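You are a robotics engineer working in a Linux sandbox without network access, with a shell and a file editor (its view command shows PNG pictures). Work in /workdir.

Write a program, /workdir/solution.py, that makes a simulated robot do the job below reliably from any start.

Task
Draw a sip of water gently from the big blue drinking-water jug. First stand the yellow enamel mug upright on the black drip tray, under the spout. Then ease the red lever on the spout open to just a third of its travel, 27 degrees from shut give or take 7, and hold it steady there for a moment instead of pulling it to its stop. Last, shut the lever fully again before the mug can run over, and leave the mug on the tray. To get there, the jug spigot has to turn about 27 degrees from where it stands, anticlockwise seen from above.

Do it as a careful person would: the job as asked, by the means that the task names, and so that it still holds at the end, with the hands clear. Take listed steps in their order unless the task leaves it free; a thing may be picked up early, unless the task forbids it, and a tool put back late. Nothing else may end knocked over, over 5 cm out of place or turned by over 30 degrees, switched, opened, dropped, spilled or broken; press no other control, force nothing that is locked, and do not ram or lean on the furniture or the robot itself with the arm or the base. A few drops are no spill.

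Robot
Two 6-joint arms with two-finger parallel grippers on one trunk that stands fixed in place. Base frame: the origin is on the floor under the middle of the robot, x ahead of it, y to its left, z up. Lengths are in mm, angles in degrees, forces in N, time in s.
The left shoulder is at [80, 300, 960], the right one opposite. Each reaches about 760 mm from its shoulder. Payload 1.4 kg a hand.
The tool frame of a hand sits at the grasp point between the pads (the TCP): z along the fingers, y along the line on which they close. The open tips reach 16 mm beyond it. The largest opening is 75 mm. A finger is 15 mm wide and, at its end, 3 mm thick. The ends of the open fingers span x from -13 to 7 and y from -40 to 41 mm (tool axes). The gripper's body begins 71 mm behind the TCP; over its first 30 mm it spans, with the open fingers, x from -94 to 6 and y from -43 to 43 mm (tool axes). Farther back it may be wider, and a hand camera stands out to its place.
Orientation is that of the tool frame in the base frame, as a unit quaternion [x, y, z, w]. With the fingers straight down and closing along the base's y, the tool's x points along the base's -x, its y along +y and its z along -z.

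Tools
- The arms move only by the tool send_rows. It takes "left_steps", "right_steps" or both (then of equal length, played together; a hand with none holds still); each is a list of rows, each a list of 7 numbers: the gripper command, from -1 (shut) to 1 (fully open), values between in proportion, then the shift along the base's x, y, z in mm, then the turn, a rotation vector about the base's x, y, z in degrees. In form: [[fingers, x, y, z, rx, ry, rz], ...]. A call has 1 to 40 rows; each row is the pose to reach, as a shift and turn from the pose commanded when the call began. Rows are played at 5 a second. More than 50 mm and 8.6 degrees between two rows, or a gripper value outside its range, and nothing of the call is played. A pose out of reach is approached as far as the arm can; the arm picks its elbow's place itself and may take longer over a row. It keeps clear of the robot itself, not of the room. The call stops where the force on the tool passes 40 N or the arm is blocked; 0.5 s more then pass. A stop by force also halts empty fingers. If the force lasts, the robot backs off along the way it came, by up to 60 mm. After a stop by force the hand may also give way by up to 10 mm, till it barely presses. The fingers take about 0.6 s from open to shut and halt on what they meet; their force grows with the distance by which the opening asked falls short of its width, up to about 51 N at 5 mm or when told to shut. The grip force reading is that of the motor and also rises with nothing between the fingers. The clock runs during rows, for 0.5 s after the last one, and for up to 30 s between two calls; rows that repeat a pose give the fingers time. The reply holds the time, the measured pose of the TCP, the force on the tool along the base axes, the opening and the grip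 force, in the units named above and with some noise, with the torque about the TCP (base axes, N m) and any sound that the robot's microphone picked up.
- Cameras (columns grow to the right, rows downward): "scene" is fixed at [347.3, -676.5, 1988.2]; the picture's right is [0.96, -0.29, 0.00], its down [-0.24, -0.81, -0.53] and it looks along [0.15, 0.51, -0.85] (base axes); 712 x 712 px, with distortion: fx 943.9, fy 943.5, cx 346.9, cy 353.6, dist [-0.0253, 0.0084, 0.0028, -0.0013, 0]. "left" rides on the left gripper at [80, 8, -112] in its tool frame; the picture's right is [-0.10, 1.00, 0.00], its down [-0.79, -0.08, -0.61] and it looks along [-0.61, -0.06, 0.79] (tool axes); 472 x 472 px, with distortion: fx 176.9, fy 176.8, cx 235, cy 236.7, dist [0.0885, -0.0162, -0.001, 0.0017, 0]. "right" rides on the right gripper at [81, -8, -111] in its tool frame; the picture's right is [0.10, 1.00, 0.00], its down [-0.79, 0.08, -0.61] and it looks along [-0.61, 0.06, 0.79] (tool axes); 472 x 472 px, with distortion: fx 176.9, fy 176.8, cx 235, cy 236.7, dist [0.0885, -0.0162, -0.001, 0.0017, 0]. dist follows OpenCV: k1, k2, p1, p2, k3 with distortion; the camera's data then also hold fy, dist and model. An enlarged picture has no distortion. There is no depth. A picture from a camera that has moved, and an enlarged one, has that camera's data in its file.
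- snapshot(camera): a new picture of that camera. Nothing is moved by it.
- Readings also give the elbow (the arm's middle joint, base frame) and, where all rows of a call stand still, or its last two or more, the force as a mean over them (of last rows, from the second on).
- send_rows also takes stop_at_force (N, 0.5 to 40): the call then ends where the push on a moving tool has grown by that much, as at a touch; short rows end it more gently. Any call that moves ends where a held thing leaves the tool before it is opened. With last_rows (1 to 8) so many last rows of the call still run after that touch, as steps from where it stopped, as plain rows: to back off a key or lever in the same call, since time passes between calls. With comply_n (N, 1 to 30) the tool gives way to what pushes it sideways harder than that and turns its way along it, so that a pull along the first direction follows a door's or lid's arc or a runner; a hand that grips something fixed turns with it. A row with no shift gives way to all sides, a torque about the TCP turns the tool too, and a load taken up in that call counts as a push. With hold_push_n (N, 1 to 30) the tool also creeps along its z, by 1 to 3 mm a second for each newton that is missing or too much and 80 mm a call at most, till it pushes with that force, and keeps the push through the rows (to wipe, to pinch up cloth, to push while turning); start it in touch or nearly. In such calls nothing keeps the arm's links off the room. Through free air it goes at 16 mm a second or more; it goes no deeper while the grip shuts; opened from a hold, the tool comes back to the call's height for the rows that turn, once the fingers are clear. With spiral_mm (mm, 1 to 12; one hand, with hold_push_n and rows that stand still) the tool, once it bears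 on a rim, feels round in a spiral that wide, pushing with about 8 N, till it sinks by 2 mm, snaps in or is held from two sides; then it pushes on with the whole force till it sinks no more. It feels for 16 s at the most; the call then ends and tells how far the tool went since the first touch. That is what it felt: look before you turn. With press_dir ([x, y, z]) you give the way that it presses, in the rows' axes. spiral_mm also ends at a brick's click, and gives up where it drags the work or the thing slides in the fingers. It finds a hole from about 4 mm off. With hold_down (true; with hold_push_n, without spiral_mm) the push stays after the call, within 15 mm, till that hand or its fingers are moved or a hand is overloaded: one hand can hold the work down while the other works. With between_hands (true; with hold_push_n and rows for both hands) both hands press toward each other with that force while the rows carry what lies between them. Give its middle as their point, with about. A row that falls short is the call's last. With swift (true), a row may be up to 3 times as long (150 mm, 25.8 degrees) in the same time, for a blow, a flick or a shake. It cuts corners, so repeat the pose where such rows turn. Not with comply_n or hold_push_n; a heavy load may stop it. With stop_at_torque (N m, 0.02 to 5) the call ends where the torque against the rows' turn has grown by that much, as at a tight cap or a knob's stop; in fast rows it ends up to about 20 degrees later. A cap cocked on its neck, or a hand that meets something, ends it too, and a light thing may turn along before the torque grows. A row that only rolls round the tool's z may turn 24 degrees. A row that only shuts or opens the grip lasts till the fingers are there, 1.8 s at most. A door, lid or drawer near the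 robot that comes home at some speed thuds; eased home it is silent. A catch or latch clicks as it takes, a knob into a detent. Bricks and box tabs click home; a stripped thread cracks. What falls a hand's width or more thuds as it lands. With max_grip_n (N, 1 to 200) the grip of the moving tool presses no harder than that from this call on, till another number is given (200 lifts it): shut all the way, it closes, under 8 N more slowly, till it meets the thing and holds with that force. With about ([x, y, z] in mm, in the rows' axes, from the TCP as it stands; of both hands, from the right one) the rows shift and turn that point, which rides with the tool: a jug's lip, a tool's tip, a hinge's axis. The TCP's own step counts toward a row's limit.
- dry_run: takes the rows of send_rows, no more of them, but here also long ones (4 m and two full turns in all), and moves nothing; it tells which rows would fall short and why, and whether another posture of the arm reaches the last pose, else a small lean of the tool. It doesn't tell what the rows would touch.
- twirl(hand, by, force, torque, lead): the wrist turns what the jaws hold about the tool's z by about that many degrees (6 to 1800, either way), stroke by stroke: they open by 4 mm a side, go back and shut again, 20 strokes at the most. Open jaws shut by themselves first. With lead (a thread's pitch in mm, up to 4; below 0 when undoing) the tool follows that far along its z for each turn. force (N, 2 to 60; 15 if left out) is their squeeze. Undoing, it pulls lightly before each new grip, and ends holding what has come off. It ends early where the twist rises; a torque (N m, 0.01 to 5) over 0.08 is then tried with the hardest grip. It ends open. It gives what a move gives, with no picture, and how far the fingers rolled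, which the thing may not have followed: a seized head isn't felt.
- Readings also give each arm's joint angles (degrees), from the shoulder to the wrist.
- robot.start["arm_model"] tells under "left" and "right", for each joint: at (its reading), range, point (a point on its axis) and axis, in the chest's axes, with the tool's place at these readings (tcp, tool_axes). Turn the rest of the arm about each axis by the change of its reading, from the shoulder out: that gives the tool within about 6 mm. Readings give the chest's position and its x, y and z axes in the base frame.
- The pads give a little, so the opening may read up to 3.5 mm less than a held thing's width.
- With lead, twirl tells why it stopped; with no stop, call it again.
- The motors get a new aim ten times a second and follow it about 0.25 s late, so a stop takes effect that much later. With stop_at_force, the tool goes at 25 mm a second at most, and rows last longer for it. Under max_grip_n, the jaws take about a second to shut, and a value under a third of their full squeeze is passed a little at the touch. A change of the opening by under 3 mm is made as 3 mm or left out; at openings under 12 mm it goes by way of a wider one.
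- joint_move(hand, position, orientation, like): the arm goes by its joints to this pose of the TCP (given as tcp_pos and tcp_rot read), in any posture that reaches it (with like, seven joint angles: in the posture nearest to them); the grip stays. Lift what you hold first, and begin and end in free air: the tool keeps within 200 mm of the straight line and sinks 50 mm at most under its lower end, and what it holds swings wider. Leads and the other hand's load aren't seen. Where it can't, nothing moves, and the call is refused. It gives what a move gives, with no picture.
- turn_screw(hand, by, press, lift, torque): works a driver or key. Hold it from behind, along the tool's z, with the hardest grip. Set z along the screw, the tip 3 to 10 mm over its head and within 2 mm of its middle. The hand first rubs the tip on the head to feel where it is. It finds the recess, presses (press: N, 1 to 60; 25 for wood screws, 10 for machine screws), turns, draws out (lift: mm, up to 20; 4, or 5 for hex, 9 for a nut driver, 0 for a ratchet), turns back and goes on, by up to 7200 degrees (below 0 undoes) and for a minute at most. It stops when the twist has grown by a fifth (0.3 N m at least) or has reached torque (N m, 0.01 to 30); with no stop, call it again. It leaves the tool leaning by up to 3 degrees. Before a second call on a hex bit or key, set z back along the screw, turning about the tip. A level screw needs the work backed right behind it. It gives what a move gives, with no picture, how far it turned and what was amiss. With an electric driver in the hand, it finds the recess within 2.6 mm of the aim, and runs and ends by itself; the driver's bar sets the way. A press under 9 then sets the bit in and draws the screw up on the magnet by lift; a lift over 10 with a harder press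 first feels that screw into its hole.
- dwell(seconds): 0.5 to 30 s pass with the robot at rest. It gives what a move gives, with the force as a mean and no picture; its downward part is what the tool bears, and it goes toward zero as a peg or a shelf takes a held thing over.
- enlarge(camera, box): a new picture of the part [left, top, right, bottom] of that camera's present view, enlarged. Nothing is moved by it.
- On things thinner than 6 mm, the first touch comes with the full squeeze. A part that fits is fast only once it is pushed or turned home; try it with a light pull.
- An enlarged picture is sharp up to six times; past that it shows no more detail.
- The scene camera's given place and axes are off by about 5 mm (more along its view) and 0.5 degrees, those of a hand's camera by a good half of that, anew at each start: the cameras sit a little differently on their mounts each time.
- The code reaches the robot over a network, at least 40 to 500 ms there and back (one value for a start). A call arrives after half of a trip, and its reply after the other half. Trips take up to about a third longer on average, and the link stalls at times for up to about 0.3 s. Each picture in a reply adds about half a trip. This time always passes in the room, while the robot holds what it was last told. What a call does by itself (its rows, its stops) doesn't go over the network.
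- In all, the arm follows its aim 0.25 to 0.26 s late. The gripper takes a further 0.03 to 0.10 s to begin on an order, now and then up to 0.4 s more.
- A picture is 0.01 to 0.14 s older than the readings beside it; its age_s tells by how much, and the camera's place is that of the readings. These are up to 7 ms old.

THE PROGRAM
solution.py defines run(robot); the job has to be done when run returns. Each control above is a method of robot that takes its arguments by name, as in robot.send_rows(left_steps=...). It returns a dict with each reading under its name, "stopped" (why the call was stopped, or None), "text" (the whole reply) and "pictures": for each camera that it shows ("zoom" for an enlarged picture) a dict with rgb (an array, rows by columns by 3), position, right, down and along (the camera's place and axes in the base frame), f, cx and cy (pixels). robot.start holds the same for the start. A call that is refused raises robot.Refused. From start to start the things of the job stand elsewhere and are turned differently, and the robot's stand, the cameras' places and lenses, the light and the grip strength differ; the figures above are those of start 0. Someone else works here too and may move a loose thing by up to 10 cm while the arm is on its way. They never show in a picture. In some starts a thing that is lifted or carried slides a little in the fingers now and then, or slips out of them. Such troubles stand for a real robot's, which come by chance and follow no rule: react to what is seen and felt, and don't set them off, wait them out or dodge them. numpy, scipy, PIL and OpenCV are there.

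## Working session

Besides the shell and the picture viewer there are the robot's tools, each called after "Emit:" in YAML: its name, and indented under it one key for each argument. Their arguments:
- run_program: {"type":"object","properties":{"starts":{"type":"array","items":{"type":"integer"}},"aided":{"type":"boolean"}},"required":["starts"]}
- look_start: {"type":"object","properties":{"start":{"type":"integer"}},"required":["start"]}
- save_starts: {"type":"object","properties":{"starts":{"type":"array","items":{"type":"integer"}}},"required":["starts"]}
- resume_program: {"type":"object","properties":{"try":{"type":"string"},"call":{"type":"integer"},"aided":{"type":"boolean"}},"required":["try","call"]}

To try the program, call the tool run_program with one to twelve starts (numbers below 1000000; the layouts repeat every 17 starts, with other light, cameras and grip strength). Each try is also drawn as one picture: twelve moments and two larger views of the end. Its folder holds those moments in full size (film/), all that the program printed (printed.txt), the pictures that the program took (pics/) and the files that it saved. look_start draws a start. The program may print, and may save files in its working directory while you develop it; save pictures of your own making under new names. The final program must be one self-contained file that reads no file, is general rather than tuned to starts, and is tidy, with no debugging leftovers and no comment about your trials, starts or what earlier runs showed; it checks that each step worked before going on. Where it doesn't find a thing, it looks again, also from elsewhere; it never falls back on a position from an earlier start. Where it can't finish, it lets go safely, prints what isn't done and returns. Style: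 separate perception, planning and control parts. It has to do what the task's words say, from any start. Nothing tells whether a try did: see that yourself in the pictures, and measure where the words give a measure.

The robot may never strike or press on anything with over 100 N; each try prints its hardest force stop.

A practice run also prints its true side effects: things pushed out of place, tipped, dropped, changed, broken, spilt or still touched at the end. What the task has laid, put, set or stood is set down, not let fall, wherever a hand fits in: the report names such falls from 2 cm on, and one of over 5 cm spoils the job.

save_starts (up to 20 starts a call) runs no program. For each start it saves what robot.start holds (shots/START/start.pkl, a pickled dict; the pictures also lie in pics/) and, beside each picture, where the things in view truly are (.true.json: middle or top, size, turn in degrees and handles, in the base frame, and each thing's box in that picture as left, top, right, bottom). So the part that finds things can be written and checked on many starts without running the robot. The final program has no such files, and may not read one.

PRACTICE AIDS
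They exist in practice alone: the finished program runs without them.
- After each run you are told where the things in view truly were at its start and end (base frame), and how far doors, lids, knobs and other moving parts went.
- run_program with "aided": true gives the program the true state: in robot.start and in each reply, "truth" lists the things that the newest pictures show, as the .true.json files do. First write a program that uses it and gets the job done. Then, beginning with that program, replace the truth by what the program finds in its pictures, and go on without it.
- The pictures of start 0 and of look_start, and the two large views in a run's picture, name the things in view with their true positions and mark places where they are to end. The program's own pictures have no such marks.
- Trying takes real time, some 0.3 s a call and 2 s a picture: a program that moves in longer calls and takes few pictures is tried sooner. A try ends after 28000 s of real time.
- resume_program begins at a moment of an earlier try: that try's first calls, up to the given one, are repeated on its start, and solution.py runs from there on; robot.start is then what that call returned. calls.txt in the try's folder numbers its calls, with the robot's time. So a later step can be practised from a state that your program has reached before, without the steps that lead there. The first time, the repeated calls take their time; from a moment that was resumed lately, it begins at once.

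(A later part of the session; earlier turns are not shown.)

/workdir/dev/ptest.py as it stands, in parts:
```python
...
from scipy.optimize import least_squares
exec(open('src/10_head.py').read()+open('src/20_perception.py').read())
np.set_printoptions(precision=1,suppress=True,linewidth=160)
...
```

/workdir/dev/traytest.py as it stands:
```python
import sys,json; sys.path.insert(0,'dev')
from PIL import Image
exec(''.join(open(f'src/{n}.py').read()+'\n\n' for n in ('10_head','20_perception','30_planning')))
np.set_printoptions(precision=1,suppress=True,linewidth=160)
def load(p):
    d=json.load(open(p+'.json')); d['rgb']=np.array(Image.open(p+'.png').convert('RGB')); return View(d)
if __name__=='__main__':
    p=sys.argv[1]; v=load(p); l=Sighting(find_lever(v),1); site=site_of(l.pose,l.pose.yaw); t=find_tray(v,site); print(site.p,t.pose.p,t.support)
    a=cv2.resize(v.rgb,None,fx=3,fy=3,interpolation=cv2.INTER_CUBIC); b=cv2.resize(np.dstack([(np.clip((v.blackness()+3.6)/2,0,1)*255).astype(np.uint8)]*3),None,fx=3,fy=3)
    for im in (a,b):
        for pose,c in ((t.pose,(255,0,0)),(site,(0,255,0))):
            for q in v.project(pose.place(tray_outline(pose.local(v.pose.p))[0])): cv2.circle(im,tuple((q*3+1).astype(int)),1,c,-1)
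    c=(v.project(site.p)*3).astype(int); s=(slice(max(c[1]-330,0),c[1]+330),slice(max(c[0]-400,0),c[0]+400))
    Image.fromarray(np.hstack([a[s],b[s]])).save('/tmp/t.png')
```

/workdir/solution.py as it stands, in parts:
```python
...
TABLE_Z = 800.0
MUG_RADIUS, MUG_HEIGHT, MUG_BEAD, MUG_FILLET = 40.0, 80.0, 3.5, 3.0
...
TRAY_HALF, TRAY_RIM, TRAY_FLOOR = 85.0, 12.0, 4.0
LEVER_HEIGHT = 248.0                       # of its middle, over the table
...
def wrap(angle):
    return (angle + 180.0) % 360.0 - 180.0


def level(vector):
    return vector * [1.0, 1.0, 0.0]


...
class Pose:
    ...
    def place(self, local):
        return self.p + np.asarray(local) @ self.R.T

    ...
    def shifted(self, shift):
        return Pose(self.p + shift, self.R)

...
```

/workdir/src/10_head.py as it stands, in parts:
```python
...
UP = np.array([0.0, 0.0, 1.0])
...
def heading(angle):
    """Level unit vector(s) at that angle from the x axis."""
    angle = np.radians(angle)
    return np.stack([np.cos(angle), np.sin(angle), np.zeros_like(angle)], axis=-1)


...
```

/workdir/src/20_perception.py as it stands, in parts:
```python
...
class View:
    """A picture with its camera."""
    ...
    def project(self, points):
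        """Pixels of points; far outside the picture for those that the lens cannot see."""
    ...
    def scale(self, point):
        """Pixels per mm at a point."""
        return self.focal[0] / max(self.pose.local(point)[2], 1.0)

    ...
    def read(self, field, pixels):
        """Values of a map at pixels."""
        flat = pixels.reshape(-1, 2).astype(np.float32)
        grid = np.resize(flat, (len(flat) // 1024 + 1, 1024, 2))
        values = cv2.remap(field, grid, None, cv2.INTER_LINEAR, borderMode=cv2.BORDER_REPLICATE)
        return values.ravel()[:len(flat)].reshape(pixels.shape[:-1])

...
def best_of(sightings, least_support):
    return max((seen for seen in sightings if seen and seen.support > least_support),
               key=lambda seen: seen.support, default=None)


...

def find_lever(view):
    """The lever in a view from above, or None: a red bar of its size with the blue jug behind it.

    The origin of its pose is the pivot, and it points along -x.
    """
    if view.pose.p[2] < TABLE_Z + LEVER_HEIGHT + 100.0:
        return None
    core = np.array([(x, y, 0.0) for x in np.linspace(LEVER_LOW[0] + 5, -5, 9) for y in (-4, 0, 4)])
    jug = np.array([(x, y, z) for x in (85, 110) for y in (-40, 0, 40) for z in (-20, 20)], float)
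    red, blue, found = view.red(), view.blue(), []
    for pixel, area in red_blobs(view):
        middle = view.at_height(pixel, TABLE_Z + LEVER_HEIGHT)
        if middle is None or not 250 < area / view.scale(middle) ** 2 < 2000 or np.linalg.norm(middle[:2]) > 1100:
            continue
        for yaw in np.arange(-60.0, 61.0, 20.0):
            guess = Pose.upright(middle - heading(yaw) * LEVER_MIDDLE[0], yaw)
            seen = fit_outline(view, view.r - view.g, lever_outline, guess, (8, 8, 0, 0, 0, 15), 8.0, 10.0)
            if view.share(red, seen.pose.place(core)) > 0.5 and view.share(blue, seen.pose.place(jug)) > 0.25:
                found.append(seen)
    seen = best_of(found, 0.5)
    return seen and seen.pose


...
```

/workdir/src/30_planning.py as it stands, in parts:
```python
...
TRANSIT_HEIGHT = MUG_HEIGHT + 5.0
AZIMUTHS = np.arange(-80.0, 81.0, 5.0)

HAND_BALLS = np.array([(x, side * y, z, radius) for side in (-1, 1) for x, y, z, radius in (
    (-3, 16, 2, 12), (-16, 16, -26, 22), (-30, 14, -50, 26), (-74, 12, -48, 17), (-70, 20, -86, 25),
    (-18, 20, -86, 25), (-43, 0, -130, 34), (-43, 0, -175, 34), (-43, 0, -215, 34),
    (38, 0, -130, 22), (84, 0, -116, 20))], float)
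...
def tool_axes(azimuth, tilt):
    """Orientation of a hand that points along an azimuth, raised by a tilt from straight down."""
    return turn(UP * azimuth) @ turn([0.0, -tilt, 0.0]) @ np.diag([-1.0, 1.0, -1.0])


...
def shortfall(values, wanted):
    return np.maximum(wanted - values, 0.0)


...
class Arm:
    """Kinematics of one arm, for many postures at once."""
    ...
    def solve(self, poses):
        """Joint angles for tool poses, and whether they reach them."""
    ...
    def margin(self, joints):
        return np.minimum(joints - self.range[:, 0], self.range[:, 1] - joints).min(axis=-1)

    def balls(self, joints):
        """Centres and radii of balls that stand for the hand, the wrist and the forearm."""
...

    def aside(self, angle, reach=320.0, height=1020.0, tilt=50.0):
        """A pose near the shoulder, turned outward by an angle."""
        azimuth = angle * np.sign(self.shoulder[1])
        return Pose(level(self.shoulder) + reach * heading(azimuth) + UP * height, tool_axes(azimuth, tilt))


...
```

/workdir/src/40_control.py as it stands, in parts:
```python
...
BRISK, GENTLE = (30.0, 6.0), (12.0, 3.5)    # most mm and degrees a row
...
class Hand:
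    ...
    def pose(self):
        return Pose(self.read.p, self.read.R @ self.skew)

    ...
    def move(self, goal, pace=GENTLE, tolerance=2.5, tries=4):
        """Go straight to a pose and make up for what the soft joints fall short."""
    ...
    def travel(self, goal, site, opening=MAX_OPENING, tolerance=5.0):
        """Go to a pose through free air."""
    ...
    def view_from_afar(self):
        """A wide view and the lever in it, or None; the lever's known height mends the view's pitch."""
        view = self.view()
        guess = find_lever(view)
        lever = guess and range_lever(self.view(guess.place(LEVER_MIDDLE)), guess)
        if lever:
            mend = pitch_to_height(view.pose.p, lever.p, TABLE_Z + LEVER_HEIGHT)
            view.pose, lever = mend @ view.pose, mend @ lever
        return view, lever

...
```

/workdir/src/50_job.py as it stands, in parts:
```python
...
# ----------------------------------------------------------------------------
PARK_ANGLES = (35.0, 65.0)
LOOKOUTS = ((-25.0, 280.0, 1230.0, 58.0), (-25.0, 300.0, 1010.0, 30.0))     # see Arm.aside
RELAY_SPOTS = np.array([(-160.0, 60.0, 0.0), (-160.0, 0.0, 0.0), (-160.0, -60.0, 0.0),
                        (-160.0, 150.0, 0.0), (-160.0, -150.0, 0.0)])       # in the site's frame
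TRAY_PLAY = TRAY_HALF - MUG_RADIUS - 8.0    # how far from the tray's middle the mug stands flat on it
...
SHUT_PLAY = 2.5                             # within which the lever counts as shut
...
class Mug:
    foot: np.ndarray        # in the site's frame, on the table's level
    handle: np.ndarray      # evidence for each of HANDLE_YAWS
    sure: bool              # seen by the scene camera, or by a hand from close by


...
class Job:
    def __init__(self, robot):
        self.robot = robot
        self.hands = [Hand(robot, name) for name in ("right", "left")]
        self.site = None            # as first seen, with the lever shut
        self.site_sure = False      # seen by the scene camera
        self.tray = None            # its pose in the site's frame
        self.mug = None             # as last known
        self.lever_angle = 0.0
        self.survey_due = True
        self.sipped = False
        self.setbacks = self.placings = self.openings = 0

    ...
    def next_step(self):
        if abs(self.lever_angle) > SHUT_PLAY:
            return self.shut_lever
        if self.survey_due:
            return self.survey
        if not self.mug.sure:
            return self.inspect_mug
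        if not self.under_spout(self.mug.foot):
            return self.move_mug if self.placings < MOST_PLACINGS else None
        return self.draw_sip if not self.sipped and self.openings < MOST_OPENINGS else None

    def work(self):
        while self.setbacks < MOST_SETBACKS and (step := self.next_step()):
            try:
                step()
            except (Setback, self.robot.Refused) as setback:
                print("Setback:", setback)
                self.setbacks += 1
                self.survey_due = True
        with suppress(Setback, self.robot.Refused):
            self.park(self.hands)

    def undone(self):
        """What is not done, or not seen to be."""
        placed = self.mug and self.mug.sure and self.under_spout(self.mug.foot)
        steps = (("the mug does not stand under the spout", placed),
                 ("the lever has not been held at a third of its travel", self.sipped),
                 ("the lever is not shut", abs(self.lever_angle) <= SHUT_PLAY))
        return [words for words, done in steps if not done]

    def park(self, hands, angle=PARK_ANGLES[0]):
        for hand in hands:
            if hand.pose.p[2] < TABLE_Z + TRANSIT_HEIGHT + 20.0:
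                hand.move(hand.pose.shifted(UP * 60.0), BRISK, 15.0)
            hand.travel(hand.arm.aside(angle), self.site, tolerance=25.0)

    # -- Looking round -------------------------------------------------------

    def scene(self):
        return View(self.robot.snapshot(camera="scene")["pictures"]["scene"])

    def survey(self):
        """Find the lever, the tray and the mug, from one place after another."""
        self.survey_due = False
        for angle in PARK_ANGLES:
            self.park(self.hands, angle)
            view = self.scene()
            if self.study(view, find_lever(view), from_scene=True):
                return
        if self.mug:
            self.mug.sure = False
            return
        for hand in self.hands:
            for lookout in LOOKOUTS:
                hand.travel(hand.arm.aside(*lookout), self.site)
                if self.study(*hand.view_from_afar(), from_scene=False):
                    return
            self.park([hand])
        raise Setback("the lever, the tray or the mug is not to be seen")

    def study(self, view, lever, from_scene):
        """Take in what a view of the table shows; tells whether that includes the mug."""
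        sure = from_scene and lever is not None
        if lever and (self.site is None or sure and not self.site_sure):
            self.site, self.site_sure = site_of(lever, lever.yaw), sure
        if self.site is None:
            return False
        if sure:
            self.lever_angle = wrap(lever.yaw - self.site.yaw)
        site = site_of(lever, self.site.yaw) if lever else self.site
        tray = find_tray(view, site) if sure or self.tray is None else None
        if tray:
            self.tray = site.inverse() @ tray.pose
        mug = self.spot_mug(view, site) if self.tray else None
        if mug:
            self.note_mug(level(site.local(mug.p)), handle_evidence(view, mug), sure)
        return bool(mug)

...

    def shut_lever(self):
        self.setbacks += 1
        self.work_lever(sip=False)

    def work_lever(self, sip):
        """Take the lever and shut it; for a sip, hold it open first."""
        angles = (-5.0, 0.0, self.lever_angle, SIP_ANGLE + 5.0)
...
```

```bash
cd /workdir; cat > /tmp/c.py <<'E'
exec(open('dev/traytest.py').read().split("if __name__")[0])
import pickle,glob,re
st=pickle.load(open('shots/0/start.pkl','rb'))
arm=Arm(st,'left'); print(arm.points, arm.rest, arm.range)
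C=[(35,320,1020,50),(65,320,1020,50),(35,340,980,0),(65,340,980,0),(35,420,1020,50),(65,450,1020,50),(90,340,980,0),(10,320,960,0),(65,400,980,20)]
j,ok=arm.solve([arm.aside(*c) for c in C]); cen,rad=arm.balls(j)
for c,jj,o,ce in zip(C,j,ok,cen): print(c,o,jj,ce[-5],round(arm.margin(jj),1))
ims=[]
for n,k in (('006',0),('010',1)):
    v=load(f'runs/022_start208/pics/{n}_scene'); im=v.rgb.copy()
    up=np.linspace(arm.shoulder,cen[k][-5],4)
    for c,r in zip(np.vstack([cen[k],up]),np.r_[rad,[35]*4]):
        cv2.circle(im,tuple(v.project(c).astype(int).tolist()),int(r*v.scale(c)),(0,255,0),1)
    ims.append(im)
Image.fromarray(np.hstack(ims)).save('/tmp/t.png')
print(open('shots/0/pics/000_scene.true.json').read()[:1500])
E
python3 /tmp/c.py
```

```text
[[  59.9  300.   919.2]
 [  79.9  300.1  960.1]
 [ 198.6  301.  1195.9]
 [ 440.7  302.9 1125. ]
 [ 480.9  303.2 1051.4]
 [ 441.8  302.5 1015.7]] [-0.4 26.7 93.3 59.4 89.3 -0.3] [[-148.  173.]
 [ -88.  118.]
 [   2.  175.]
 [ -88.   88.]
 [   2.  178.]
 [-118.  118.]]
(35, 320, 1020, 50) True [-32.3 -20.2 123.9  26.4  92.1   1.8] [  -0.4  261.9 1207.8] 51.1
(65, 320, 1020, 50) True [-60.5 -22.  125.   27.1  93.5   2.9] [  21.2  231.4 1204.9] 50.0
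(35, 340, 980, 0) True [-33.4  29.5  67.3  83.2  90.    1.6] [ 185.3  382.5 1189.8] 4.8
(65, 340, 980, 0) True [-62.4  27.5  70.3  82.2  90.    2.6] [ 125.8  425.8 1194.2] 5.8
(35, 420, 1020, 50) True [-33.1   2.  105.4  22.7  91.5   1.2] [  84.3  315.8 1223.9] 65.3
(65, 450, 1020, 50) True [-62.1   6.8 100.1  23.1  92.2   1.9] [  84.   345.3 1222.2] 64.9
(90, 340, 980, 0) True [-87.   25.4  73.4  81.2  90.    3. ] [  66.9  433.1 1198.6] 6.8
(10, 320, 960, 0) True [-9.5 25.  78.6 76.4 90.   0.5] [ 189.5  321.6 1199.4] 11.6
(65, 400, 980, 20) True [-62.4  21.4  79.   59.7  90.9   2.5] [ 113.9  403.  1205.9] 28.3
{"time_s": 0.0, "things": [{"name": "enamel mug", "centre": [586.0, 124.0, 840.0], "size": [119.0, 80.0, 80.0], "yaw": -74.0, "tilt": 0, "foot_top_z": [800.0, 880.0], "handles": [[601.0, 74.0, 846.0]], "box": [313, 243, 370, 321]}, {"name": "drip tray", "top": [725.0, -60.0, 804.0], "size": [150.0, 150.0], "yaw": -90.0}, {"name": "jug spigot", "centre": [712.0, -60.0, 1048.0], "handles": [[700.0, -60.0, 1048.0]], "moves": "turns", "axis": [0.0, 0.0, 1.0], "pivot": [735.0, -60.0, 1042.0], "now": 0.0, "shut_open": [0.0, 80.0], "box": [465, 271, 510, 294]}, {"name": "burger bun", "centre": [579.0, 305.0, 835.0], "corners": [[619.0, 330.0, 836.0], [552.0, 342.0, 831.0], [538.0, 287.0, 831.0], [598.0, 263.0, 838.0]], "top_z": 857.0, "box": [283, 180, 339, 230]}, {"name": "burger bun", "centre": [580.0, 420.0, 835.0], "corners": [[624.0, 424.0, 840.0], [576.0, 466.0, 835.0], [533.0, 417.0, 835.0], [584.0, 374.0, 849.0]], "top_z": 857.0, "box": [265, 133, 320, 176]}, {"name": "bread board", "centre": [630.0, 360.0, 807.0], "size": [260.0, 240.0, 14.0], "yaw": -90.0, "tilt": 0, "foot_top_z": [800.0, 814.0], "box": [251, 116, 426, 263]}, {"name": "corn cob", "centre": [700.0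, 305.0, 838.0], "size": [86.0, 47.0, 47.0], "yaw": -90.0, "tilt": 0, "foot_top_z": [814.0, 861.0], "box": [363, 160, 403, 214]}, {"name": "corn cob", "centre": [700.0, 420.0, 838.0], "size": [86.0, 47.0, 47.0], "yaw": -90.0, "tilt": 0, "foot_top_z": [814.0, 861.0], "box": [343, 112, 381, 164]}, {"name": "drip tray
```

View /tmp/t.png

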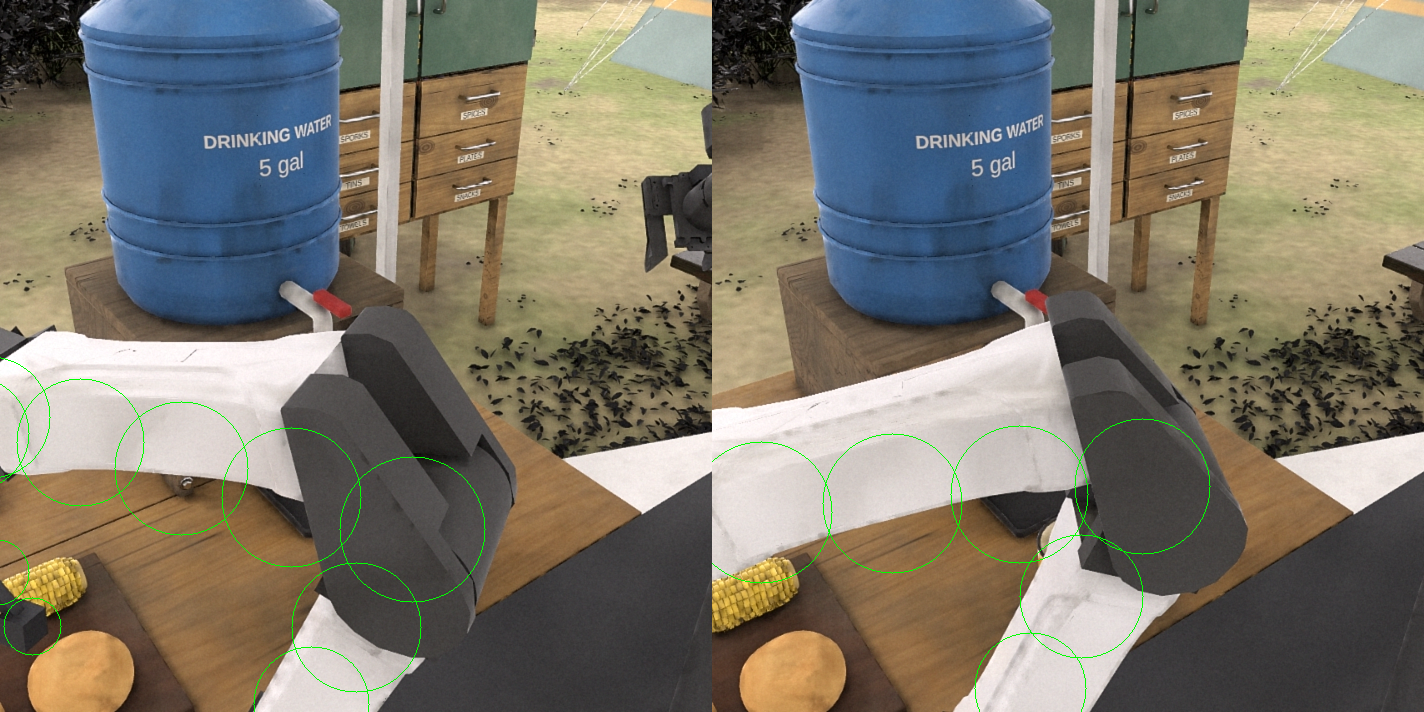

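```bash
cd /workdir; cat > /tmp/d.py <<'E'
exec(open('dev/traytest.py').read().split("if __name__")[0])
import pickle,glob,re
st=pickle.load(open('shots/0/start.pkl','rb'))
arms=[Arm(st,n) for n in ('right','left')]
C=[(35,320,1020,50),(65,320,1020,50),(35,400,990,20),(65,400,990,20),(10,380,990,20),(80,380,990,20)]
def body(arm,j):
    cen,rad=arm.balls(j)
    up=np.linspace(arm.shoulder,cen[:,-5],4,axis=1)
    return np.concatenate([cen,up],1),np.r_[rad,[35]*4]
B=[]
for arm in arms:
    j,ok=arm.solve([arm.aside(*c) for c in C]); print(ok,arm.margin(j))
    B.append(body(arm,np.vstack([j,arm.rest])))
def gaps(eye,targets):
    u=targets-eye; u/=np.linalg.norm(u,axis=1,keepdims=True)
    return [ (np.linalg.norm(np.cross((cen-eye)[:,:,None],u),axis=-1)-rad[:,None]).min(axis=(1,2)) for cen,rad in B]
lay={}
for k in range(17):
    t={x['name']:x for x in json.load(open(f'shots/{k}/pics/000_scene.true.json'))['things'][::-1]}
    s=np.array(t['jug spigot']['pivot'])*[1,1,0]+[-10,0,800]
    m=np.array(t['enamel mug']['centre']) if 'enamel mug' in t else s
    lay[k]=np.array([s+[0,0,248],s+[-60,60,0],s+[-60,-60,0],s+[0,0,60],m]); print(k,s,m)
seen={}
for p in glob.glob('runs/*/pics/000_scene.json')+glob.glob('shots/*/pics/000_scene.json'):
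    k=int(re.search(r'(?:start|shots/)(\d+)',p).group(1)); seen[k]=np.array(json.load(open(p))['position'])
for k in sorted(seen):
    g=gaps(seen[k],lay[k%17])
    if min(g[0][0],g[1][0])<90: print(k,seen[k],g[0].round(),g[1].round())
rng=np.random.default_rng(0); n=0; res=[]
while n<3000:
    T=lay[rng.integers(17)]; az=rng.uniform(60,300); el=rng.uniform(28,58); d=rng.uniform(900,1700)
    eye=T.mean(0)+d*(heading(az)*np.cos(np.radians(el))+UP*np.sin(np.radians(el)))
    g=gaps(eye,T)
    if min(g[0][-1],g[1][-1])<10: continue
    n+=1; res.append(g)
res=np.array(res)
for sub in ([0],[0,1],[0,3],[0,2,3],[0,1,3],[0,1,2,3],[0,3,4],[0,1,2,3,4],[0,1,2,3,4,5]):
    b=res[:,:,sub].max(2).min(1); print(sub,[(b<t).mean().round(3) for t in (0,10,30,60)])
E
python3 /tmp/d.py
```

```text
[ True  True  True  True  True  True] [51.1 50.  25.3 26.  26.8 28. ]
[ True  True  True  True  True  True] [51.1 50.  25.2 26.  26.8 27.9]
0 [725. -60. 800.] [586. 124. 840.]
1 [675. -10. 800.] [507. 108. 840.]
2 [675.  40. 800.] [496. 131. 840.]
3 [675.  40. 800.] [615. 235. 840.]
4 [475. -10. 800.] [267.  80. 840.]
5 [625. -60. 800.] [580. 107. 840.]
6 [675. -10. 800.] [486.  73. 840.]
7 [625. -10. 800.] [411.  63. 840.]
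8 [675. -10. 800.] [452.  90. 840.]
9 [475. -10. 800.] [331. 135. 840.]
10 [725. -10. 800.] [518.  95. 840.]
11 [725. -10. 800.] [552. 155. 840.]
12 [625. -10. 800.] [439. 167. 840.]
13 [675. -60. 800.] [608. 151. 840.]
14 [725. -10. 800.] [501. 169. 840.]
15 [575. -10. 800.] [477. 173. 840.]
16 [725. -10. 800.] [488. 198. 840.]
9 [-116.7 -451.4 1557.9] [13. 29. 64. 82. 21. 64. 28.] [273. 273. 273. 273. 271. 273. 136.]
11 [ 250.  -609.  1518.7] [ 73. 171.  56. 176. -25. 228. -10.] [400. 462. 382. 462. 250. 462. 164.]
14 [ 255.9 -600.1 1542.3] [ 86. 187.  71. 193. -16. 235.  -2.] [365. 415. 352. 415. 226. 415. 137.]
21 [ -67.2  423.3 1652.1] [368. 368. 368. 368. 274. 368. 194.] [ 40.  36.  96. 122.  46. 104.  39.]
33 [  87.5 -769.5 1835.5] [ 89. 192.  84. 201. -24. 224.   3.] [342. 383. 336. 383. 203. 383. 112.]
50 [ 382.9 -712.9 1454.8] [ 88. 196.  39. 184. -26. 263.   7.] [325. 402. 303. 402. 200. 402. 109.]
55 [-249.4 -621.5 1878.4] [25. 36. 50. 79.  1. 71.  4.] [274. 274. 274. 274. 274. 274. 203.]
104 [  31.6 -740.1 1800. ] [ 72. 167.  80. 170. -15. 189.  -0.] [398. 415. 394. 415. 255. 415. 165.]
208 [-223.2  464.8 1481.8] [360. 360. 360. 360. 273. 360. 195.] [-20. -27.  64.  74.  34.  59.  36.]
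[0] [np.float64(0.029), np.float64(0.039), np.float64(0.052), np.float64(0.082)]
[0, 1] [np.float64(0.028), np.float64(0.038), np.float64(0.051), np.float64(0.078)]
[0, 3] [np.float64(0.001), np.float64(0.001), np.float64(0.001), np.float64(0.008)]
[0, 2, 3] [np.float64(0.0), np.float64(0.0), np.float64(0.001), np.float64(0.008)]
[0, 1, 3] [np.float64(0.001), np.float64(0.001), np.float64(0.001), np.float64(0.008)]
[0, 1, 2, 3] [np.float64(0.0), np.float64(0.0), np.float64(0.001), np.float64(0.008)]
[0, 3, 4] [np.float64(0.001), np.float64(0.001), np.float64(0.001), np.float64(0.008)]
[0, 1, 2, 3, 4] [np.float64(0.0), np.float64(0.0), np.float64(0.001), np.float64(0.008)]
[0, 1, 2, 3, 4, 5] [np.float64(0.0), np.float64(0.0), np.float64(0.001), np.float64(0.008)]
```

```bash
cd /workdir; python3 - <<'E'
import re
def sub(path, old, new):
    s=open(path).read(); assert s.count(old)==1,(path,old,s.count(old)); open(path,'w').write(s.replace(old,new))
P='src/20_perception.py'
sub(P,'''def find_lever(view):
    """The lever in a view from above, or None: a red bar of its size with the blue jug behind it.

    The origin of its pose is the pivot, and it points along -x.
    """''','''def find_lever(view, least_support=0.75):
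    """The lever in a view from above, or None: a red bar of its size with the blue jug behind it.

    The origin of its pose is the pivot, and it points along -x. Its turn can be told only where
    most of its outline shows.
    """''')
sub(P,'''    seen = best_of(found, 0.5)
    return seen and seen.pose
''','''    seen = best_of(found, least_support)
    return seen and seen.pose
''')
sub('src/40_control.py','guess = find_lever(view)','guess = find_lever(view, least_support=0.5)')
L='src/30_planning.py'
sub(L,'''AZIMUTHS = np.arange(-80.0, 81.0, 5.0)
''','''AZIMUTHS = np.arange(-80.0, 81.0, 5.0)
PARKS = ((35.0, 320.0, 1020.0, 50.0), (35.0, 400.0, 990.0, 20.0), (65.0, 400.0, 990.0, 20.0))     # see Arm.aside
LOOKOUTS = ((-25.0, 280.0, 1230.0, 58.0), (-25.0, 300.0, 1010.0, 30.0))
SIGHT_GAP = 60.0                           # between a parked arm and the scene camera's lines of sight
''')
sub(L,'''    def aside(self, angle, reach=320.0, height=1020.0, tilt=50.0):
        """A pose near the shoulder, turned outward by an angle."""
        azimuth = angle * np.sign(self.shoulder[1])
        return Pose(level(self.shoulder) + reach * heading(azimuth) + UP * height, tool_axes(azimuth, tilt))
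''','''    def aside(self, angle, reach, height, tilt):
        """A pose near the shoulder, turned outward by an angle."""
        azimuth = angle * np.sign(self.shoulder[1])
        return Pose(level(self.shoulder) + reach * heading(azimuth) + UP * height, tool_axes(azimuth, tilt))

    def parks(self, eye, sights):
        """Poses out of the way; first those where the arm hides none of these points from an eye."""
        poses = [self.aside(*park) for park in PARKS]
        centres, radii = self.balls(self.solve(poses)[0])
        rays = (sights - eye) / np.linalg.norm(sights - eye, axis=1, keepdims=True)
        gaps = np.linalg.norm(np.cross(centres[:, :, None] - eye, rays), axis=-1) - radii[:, None]
        return [poses[rank] for rank in np.argsort(shortfall(gaps.min(axis=(1, 2)), SIGHT_GAP), kind="stable")]
''')
J='src/50_job.py'
sub(J,'''PARK_ANGLES = (35.0, 65.0)
LOOKOUTS = ((-25.0, 280.0, 1230.0, 58.0), (-25.0, 300.0, 1010.0, 30.0))     # see Arm.aside
''','')
sub(J,'''        self.lever_angle = 0.0
        self.survey_due = True
''','''        self.lever_angle, self.shut_play = 0.0, SHUT_PLAY
        self.first_view = View(robot.start["pictures"]["scene"])
        self.survey_due = True
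''')
sub(J,'''        if abs(self.lever_angle) > SHUT_PLAY:
''','''        if self.lever_angle > self.shut_play:
''')
sub(J,'''    def work(self):
        while''','''    def work(self):
        self.study(self.first_view, find_lever(self.first_view), clear=False)
        while''')
sub(J,'abs(self.lever_angle) <= SHUT_PLAY','self.lever_angle <= self.shut_play')
sub(J,'''    def park(self, hands, angle=PARK_ANGLES[0]):
        for hand in hands:
            if hand.pose.p[2] < TABLE_Z + TRANSIT_HEIGHT + 20.0:
                hand.move(hand.pose.shifted(UP * 60.0), BRISK, 15.0)
            hand.travel(hand.arm.aside(angle), self.site, tolerance=25.0)

    # -- Looking round -------------------------------------------------------
''','''    def park(self, hands, choice=0):
        for hand in hands:
            if hand.pose.p[2] < TABLE_Z + TRANSIT_HEIGHT + 20.0:
                hand.move(hand.pose.shifted(UP * 60.0), BRISK, 15.0)
            hand.travel(hand.arm.parks(self.first_view.pose.p, self.sights())[choice], self.site, tolerance=25.0)

    # -- Looking round -------------------------------------------------------

    def sights(self):
        """Points that the scene camera has to see; as long as none is known, one on its axis."""
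        if self.site is None:
            return self.first_view.pose.place([(0.0, 0.0, 1000.0)])
        sights = [UP * LEVER_HEIGHT, UP * MUG_HEIGHT, (-TRAY_PLAY, TRAY_HALF, 0.0), (-TRAY_PLAY, -TRAY_HALF, 0.0)]
        return self.site.place(sights + ([self.mug.foot + UP * MUG_HEIGHT / 2] if self.mug else []))
''')
sub(J,'''        for angle in PARK_ANGLES:
            self.park(self.hands, angle)
            view = self.scene()
            if self.study(view, find_lever(view), from_scene=True):''','''        for choice in range(len(PARKS)):
            self.park(self.hands, choice)
            view = self.scene()
            if self.study(view, find_lever(view), clear=True):''')
sub(J,'from_scene=False','clear=False')
sub(J,'''    def study(self, view, lever, from_scene):
        """Take in what a view of the table shows; tells whether that includes the mug."""
        sure = from_scene and lever is not None''','''    def study(self, view, lever, clear):
        """Take in what a view of the table shows; tells whether that includes the mug.

        A clear view is one of the scene camera with the arms parked.
        """
        sure = clear and lever is not None''')
sub(J,'self.lever_angle = wrap(lever.yaw - self.site.yaw)','self.lever_angle = max(wrap(lever.yaw - self.site.yaw), 0.0)')
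sub(J,'''    def shut_lever(self):
        self.setbacks += 1
        self.work_lever(sip=False)
''','''    def shut_lever(self):
        """Press the lever home anew; the little that seems open after that is the camera's error."""
        self.setbacks += 1
        self.work_lever(sip=False)
        self.shut_play = 2.0 * SHUT_PLAY
''')
sub(J,"self.site_sure = False      # seen by the scene camera","self.site_sure = False      # seen in a clear view")
sub(J,"sure: bool              # seen by the scene camera, or by a hand from close by","sure: bool              # seen in a clear view, or by a hand from close by")
E
cat build.sh; grep -n "from_scene\|PARK_ANGLES\|aside(" -r dev/*.py | grep -v solution_v | head; ./build.sh logwrap; python3 -c "import solution"; awk 'length>120' solution.py; cat dev/logwrap.py dev/t_blind.py
```

```text
#!/bin/bash
cd /workdir
python3 - "$@" <<'PY'
import glob,sys
s="\n\n\n".join(open(f).read().strip("\n") for f in sorted(glob.glob("src/*.py")))+"\n"
for extra in sys.argv[1:]: s+=open(f"dev/{extra}.py").read()
compile(s,"solution.py","exec"); open("solution.py","w").write(s); print(len(s.splitlines()),"lines")
PY
dev/plantest.py:14:    A=Arm(s,n); print(A.solve([A.aside(35),A.aside(65),A.aside(-20,330,1250,20),A.aside(-20,330,1150,25)]))
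dev/routetest.py:9:        lever=backed(lever_grip(lever_of(site)),75); park=A.aside(35); legs=[('park>lever',park,lever),('lever>park',lever,park),('park>park2',park,A.aside(65))]
dev/t_collect.py:8:            hand.travel(hand.arm.aside(*lookout), None)
1328 lines
            who = [fr.name for fr in _tb.extract_stack() if fr.name not in ("call", "follow", "run", "work", "<module>", "w")][-3:]
                    o += f" t{r['clock']:.1f} {side[0]} n{len(rows)} d{np.array(rows[-1][1:4])} p{np.array(r[side+'_tcp_pos'])} az{bearing(R[:,1])-90:.1f} tilt{np.degrees(np.arccos(-R[2,2])):.1f} roll{np.degrees(np.arcsin(R[2,1])):.1f} w{r[side+'_width']} F{np.array(r[side+'_ft_force'])}"
                if t["name"] == "enamel mug": o += f" | MUG {np.array(t['centre'])-19.5*heading(t['yaw'])} y{t['yaw']:.0f} t{t['tilt']} z{t['foot_top_z'][0]}"


# ---- dev only ----
import traceback as _tb
np.set_printoptions(precision=1, suppress=True, linewidth=200)
_LOG = open("log.txt", "w")
def _log(*a): print(*a, file=_LOG, flush=True)
class _Logged:
    def __init__(s, robot): s._r = robot; s.start = robot.start; s.Refused = robot.Refused; s.n = 0
    def __getattr__(s, name):
        f = getattr(s._r, name)
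        def call(**kw):
            r = f(**kw); s.n += 1
            who = [fr.name for fr in _tb.extract_stack() if fr.name not in ("call", "follow", "run", "work", "<module>", "w")][-3:]
            o = f"{s.n:3d} {name:9s} {'>'.join(who):42s}"
            for side in ("left", "right"):
                if side + "_steps" in kw:
                    rows = kw[side + "_steps"]; R = Rotation.from_quat(r[side + "_tcp_rot"]).as_matrix()
                    o += f" t{r['clock']:.1f} {side[0]} n{len(rows)} d{np.array(rows[-1][1:4])} p{np.array(r[side+'_tcp_pos'])} az{bearing(R[:,1])-90:.1f} tilt{np.degrees(np.arccos(-R[2,2])):.1f} roll{np.degrees(np.arcsin(R[2,1])):.1f} w{r[side+'_width']} F{np.array(r[side+'_ft_force'])}"
            for t in r.get("truth", []):
                if t["name"] == "enamel mug": o += f" | MUG {np.array(t['centre'])-19.5*heading(t['yaw'])} y{t['yaw']:.0f} t{t['tilt']} z{t['foot_top_z'][0]}"
                if t["name"] == "drip tray" and "top" in t: o += f" | T{np.round(t['top'][:2])}"
                if t["name"] == "jug spigot": o += f" | LEV {t.get('now')}"
            for k in r:
                if "reach" in k or "short" in k or "sound" in k or "heard" in k: o += f" !!{k}: {r[k]}"
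            if r["stopped"]: o += " !!STOP " + str(r["stopped"])
            _log(o); return r
        return call
def _fmt(x):
    if isinstance(x, Sighting): return f"{_fmt(x.pose)} s{x.support:.2f}"
    if isinstance(x, Pose): return f"{x.p} rv{turn_vector(x.R)}"
    if isinstance(x, Mug): return f"foot{x.foot} h{HANDLE_YAWS[x.handle.argmax()]}({x.handle.max():.1f}) sure{x.sure}"
    if isinstance(x, Hand): return x.name
    if isinstance(x, tuple): return " ".join(map(_fmt, x))
    if isinstance(x, np.ndarray) and x.size > 9: return f"arg{HANDLE_YAWS[x.argmax()]}"
    return str(x)
def _wrap(owner, name, extra=None):
    f = owner[name] if isinstance(owner, dict) else owner.__dict__[name]
    static = isinstance(f, staticmethod); g = f.__func__ if static else f
    def w(*a, **k):
        out = g(*a, **k); _log("      ", name, _fmt(out), extra(out, *a) if extra else ""); return out
    if isinstance(owner, dict): owner[name] = w
    else: setattr(owner, name, staticmethod(w) if static else w)
for _n in ("find_lever", "find_lever_ahead", "find_fingers", "find_tray", "find_mug"): _wrap(globals(), _n)
_wrap(Job, "choose_transfer"); _wrap(Job, "note_mug", lambda o, j, *a: _fmt(j.mug))
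_wrap(Job, "see_mug", lambda o, j, h, *a: f"skew{turn_vector(h.skew)}")
_wrap(Job, "check_hold", lambda o, j, h, *a: f"world {(h.pose @ o).p} lean {(h.pose @ o).lean:.1f}")
_run = run
def run(robot):
    _run(_Logged(robot))

# ---- dev test: the scene camera shows nothing until the mug has been placed once ----
_old_scene = Job.scene
def _scene(self):
    pic = dict(self.robot.snapshot(camera="scene")["pictures"]["scene"])
    if not self.placings: pic["rgb"] = np.zeros_like(pic["rgb"])
    return View(pic)
Job.scene = _scene
```

```bash
cd /workdir; cat >> dev/t_blind.py <<'E'
_old_init = Job.__init__
def _init(self, robot):
    _old_init(self, robot)
    self.first_view = View({**robot.start["pictures"]["scene"], "rgb": np.zeros_like(robot.start["pictures"]["scene"]["rgb"])})
Job.__init__ = _init
E
```

```text
(no output)
```

Emit:
run_program:
  starts: [208,9,21,55]
  aided: true

```text
start 208: the program ran to its end; ended at 130 s after 85 calls; force stops 0; side effects: none; picture: runs/023_start208/film.png
truly, at the start (base frame, mm): enamel mug middle [267.0, 80.0, 840.0], turned 156.0 degrees; drip tray top [475.0, -10.0, 804.0], turned -90.0 degrees; jug spigot middle [462.0, -10.0, 1048.0], turned to 0.0 degrees (shut 0.0, open 80.0); corn cob middle [450.0, 355.0, 838.0], turned -90.0 degrees; burger bun middle [329.0, 355.0, 835.0]; bread board middle [380.0, 410.0, 807.0], turned -90.0 degrees; corn cob middle [450.0, 470.0, 838.0], turned -90.0 degrees; burger bun middle [330.0, 470.0, 835.0]; egg middle [670.0, 370.0, 821.0], turned -90.0 degrees; drip tray middle [475.0, -10.0, 806.0], turned -90.0 degrees; enamel bowl middle [800.0, 370.0, 828.0], turned 121.0 degrees
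truly, at the end (base frame, mm): enamel mug middle [463.0, 3.0, 844.0], turned 127.0 degrees; drip tray top [475.0, -10.0, 804.0], turned -90.0 degrees; jug spigot middle [462.0, -10.0, 1048.0], turned to -0.0 degrees (shut 0.0, open 80.0); corn cob middle [450.0, 470.0, 838.0], turned -90.0 degrees; burger bun middle [330.0, 470.0, 835.0]; bread board middle [380.0, 410.0, 807.0], turned -90.0 degrees; corn cob middle [450.0, 355.0, 838.0], turned -90.0 degrees; burger bun middle [329.0, 355.0, 835.0]; ice cream churn middle [670.0, 770.0, 882.0], turned -90.0 degrees
truly, parts that move: jug spigot turns from 0 (shut) to 80 (open) degrees: 0 at the start, 0 to 28.1 on the way, -0 at the end; churn crank turns from 0 (shut) to 360 (open) degrees: 0 at the start, 0 to 0 on the way, 0 at the end; churn lid turns from 0 (shut) to 100 (open) degrees: -0 at the start, -0 to -0 on the way, -0 at the end
Setback: the hand's camera does not show the mug
Done: a sip is in the mug and the lever is shut.

start 9: the program ran to its end; ended at 170 s after 103 calls; force stops 0; side effects: none; picture: runs/023_start9/film.png
truly, at the start (base frame, mm): enamel mug middle [331.0, 135.0, 840.0], turned -5.0 degrees; drip tray top [475.0, -10.0, 804.0], turned -90.0 degrees; jug spigot middle [462.0, -10.0, 1048.0], turned to 0.0 degrees (shut 0.0, open 80.0); corn cob middle [450.0, 355.0, 838.0], turned -90.0 degrees; burger bun middle [329.0, 355.0, 835.0]; bread board middle [380.0, 410.0, 807.0], turned -90.0 degrees; corn cob middle [450.0, 470.0, 838.0], turned -90.0 degrees; burger bun middle [330.0, 470.0, 835.0]; egg middle [670.0, 370.0, 821.0], turned -90.0 degrees; egg middle [650.0, 450.0, 821.0], turned -90.0 degrees; drip tray middle [475.0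, -10.0, 806.0], turned -90.0 degrees; enamel bowl middle [800.0, 370.0, 828.0], turned 121.0 degrees
truly, at the end (base frame, mm): enamel mug middle [496.0, -4.0, 844.0], turned 15.0 degrees; drip tray top [477.0, -11.0, 804.0], turned -90.0 degrees; jug spigot middle [462.0, -10.0, 1048.0], turned to -0.0 degrees (shut 0.0, open 80.0); burger bun middle [330.0, 470.0, 835.0]; corn cob middle [450.0, 470.0, 838.0], turned -90.0 degrees; burger bun middle [329.0, 355.0, 835.0]; bread board middle [380.0, 410.0, 807.0], turned -90.0 degrees; corn cob middle [450.0, 355.0, 838.0], turned -90.0 degrees; cream jug middle [380.0, 766.0, 870.0], turned -90.0 degrees; egg middle [650.0, 450.0, 821.0], turned -90.0 degrees; churn crank middle [670.0, 720.0, 1010.0], turned to 0.0 degrees (shut 0.0, open 360.0); egg middle [670.0, 370.0, 821.0], turned -90.0 degrees; churn lid middle [666.0, 770.0, 974.0], turned to -0.0 degrees (shut 0.0, open 100.0)
truly, parts that move: jug spigot turns from 0 (shut) to 80 (open) degrees: 0 at the start, 0 to 27.9 on the way, -0 at the end; churn crank turns from 0 (shut) to 360 (open) degrees: 0 at the start, 0 to 0 on the way, 0 at the end; churn lid turns from 0 (shut) to 100 (open) degrees: -0 at the start, -0 to -0 on the way, -0 at the end
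Setback: the right hand was stopped: stopped in row 6 (right hand): the held thing left the tool; the commanded pose is now the measured one
Done: a sip is in the mug and the lever is shut.

start 21: the program ran to its end; ended at 102 s after 71 calls; force stops 0; side effects: none; picture: runs/023_start21/film.png
truly, at the start (base frame, mm): enamel mug middle [267.0, 80.0, 840.0], turned 156.0 degrees; drip tray top [475.0, -10.0, 804.0], turned -90.0 degrees; jug spigot middle [462.0, -10.0, 1048.0], turned to 0.0 degrees (shut 0.0, open 80.0); corn cob middle [450.0, 355.0, 838.0], turned -90.0 degrees; burger bun middle [329.0, 355.0, 835.0]; bread board middle [380.0, 410.0, 807.0], turned -90.0 degrees; corn cob middle [450.0, 470.0, 838.0], turned -90.0 degrees; burger bun middle [330.0, 470.0, 835.0]; drip tray middle [475.0, -10.0, 806.0], turned -90.0 degrees
truly, at the end (base frame, mm): enamel mug middle [472.0, 5.0, 844.0], turned 119.0 degrees; drip tray top [475.0, -10.0, 804.0], turned -90.0 degrees; jug spigot middle [462.0, -10.0, 1048.0], turned to -0.0 degrees (shut 0.0, open 80.0); burger bun middle [330.0, 470.0, 835.0]; corn cob middle [450.0, 470.0, 838.0], turned -90.0 degrees; burger bun middle [329.0, 355.0, 835.0]; bread board middle [380.0, 410.0, 807.0], turned -90.0 degrees; corn cob middle [450.0, 355.0, 838.0], turned -90.0 degrees
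truly, parts that move: jug spigot turns from 0 (shut) to 80 (open) degrees: 0 at the start, 0 to 27.8 on the way, -0 at the end; churn crank turns from 0 (shut) to 360 (open) degrees: 0 at the start, 0 to 0 on the way, 0 at the end; churn lid turns from 0 (shut) to 100 (open) degrees: -0 at the start, -0 to -0 on the way, -0 at the end
Done: a sip is in the mug and the lever is shut.

start 55: the program ran to its end; ended at 112 s after 73 calls; force stops 0; side effects: none; picture: runs/023_start55/film.png
truly, at the start (base frame, mm): enamel mug middle [267.0, 80.0, 840.0], turned 156.0 degrees; drip tray top [475.0, -10.0, 804.0], turned -90.0 degrees; jug spigot middle [462.0, -10.0, 1048.0], turned to 0.0 degrees (shut 0.0, open 80.0); corn cob middle [450.0, 355.0, 838.0], turned -90.0 degrees; burger bun middle [329.0, 355.0, 835.0]; bread board middle [380.0, 410.0, 807.0], turned -90.0 degrees; corn cob middle [450.0, 470.0, 838.0], turned -90.0 degrees; burger bun middle [330.0, 470.0, 835.0]; egg middle [670.0, 370.0, 821.0], turned -90.0 degrees; egg middle [650.0, 450.0, 821.0], turned -90.0 degrees; drip tray middle [475.0, -10.0, 806.0], turned -90.0 degrees; enamel bowl middle [800.0, 370.0, 828.0], turned 121.0 degrees
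truly, at the end (base frame, mm): enamel mug middle [468.0, 4.0, 844.0], turned 117.0 degrees; drip tray top [475.0, -10.0, 804.0], turned -90.0 degrees; jug spigot middle [462.0, -10.0, 1048.0], turned to -0.0 degrees (shut 0.0, open 80.0); burger bun middle [330.0, 470.0, 835.0]; corn cob middle [450.0, 470.0, 838.0], turned -90.0 degrees; burger bun middle [329.0, 355.0, 835.0]; bread board middle [380.0, 410.0, 807.0], turned -90.0 degrees; corn cob middle [450.0, 355.0, 838.0], turned -90.0 degrees; cream jug middle [380.0, 766.0, 870.0], turned -90.0 degrees; egg middle [650.0, 450.0, 821.0], turned -90.0 degrees; churn crank middle [670.0, 720.0, 1010.0], turned to 0.0 degrees (shut 0.0, open 360.0); egg middle [670.0, 370.0, 821.0], turned -90.0 degrees; churn lid middle [666.0, 770.0, 974.0], turned to -0.0 degrees (shut 0.0, open 100.0)
truly, parts that move: jug spigot turns from 0 (shut) to 80 (open) degrees: 0 at the start, 0 to 27.6 on the way, -0 at the end; churn crank turns from 0 (shut) to 360 (open) degrees: 0 at the start, 0 to 0 on the way, 0 at the end; churn lid turns from 0 (shut) to 100 (open) degrees: -0 at the start, -0 to -0 on the way, -0 at the end; water jug flip cap turns from 0 (shut) to 120 (open) degrees: -0 at the start, -0 to -0 on the way, -0 at the end
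Done: a sip is in the mug and the lever is shut.
```

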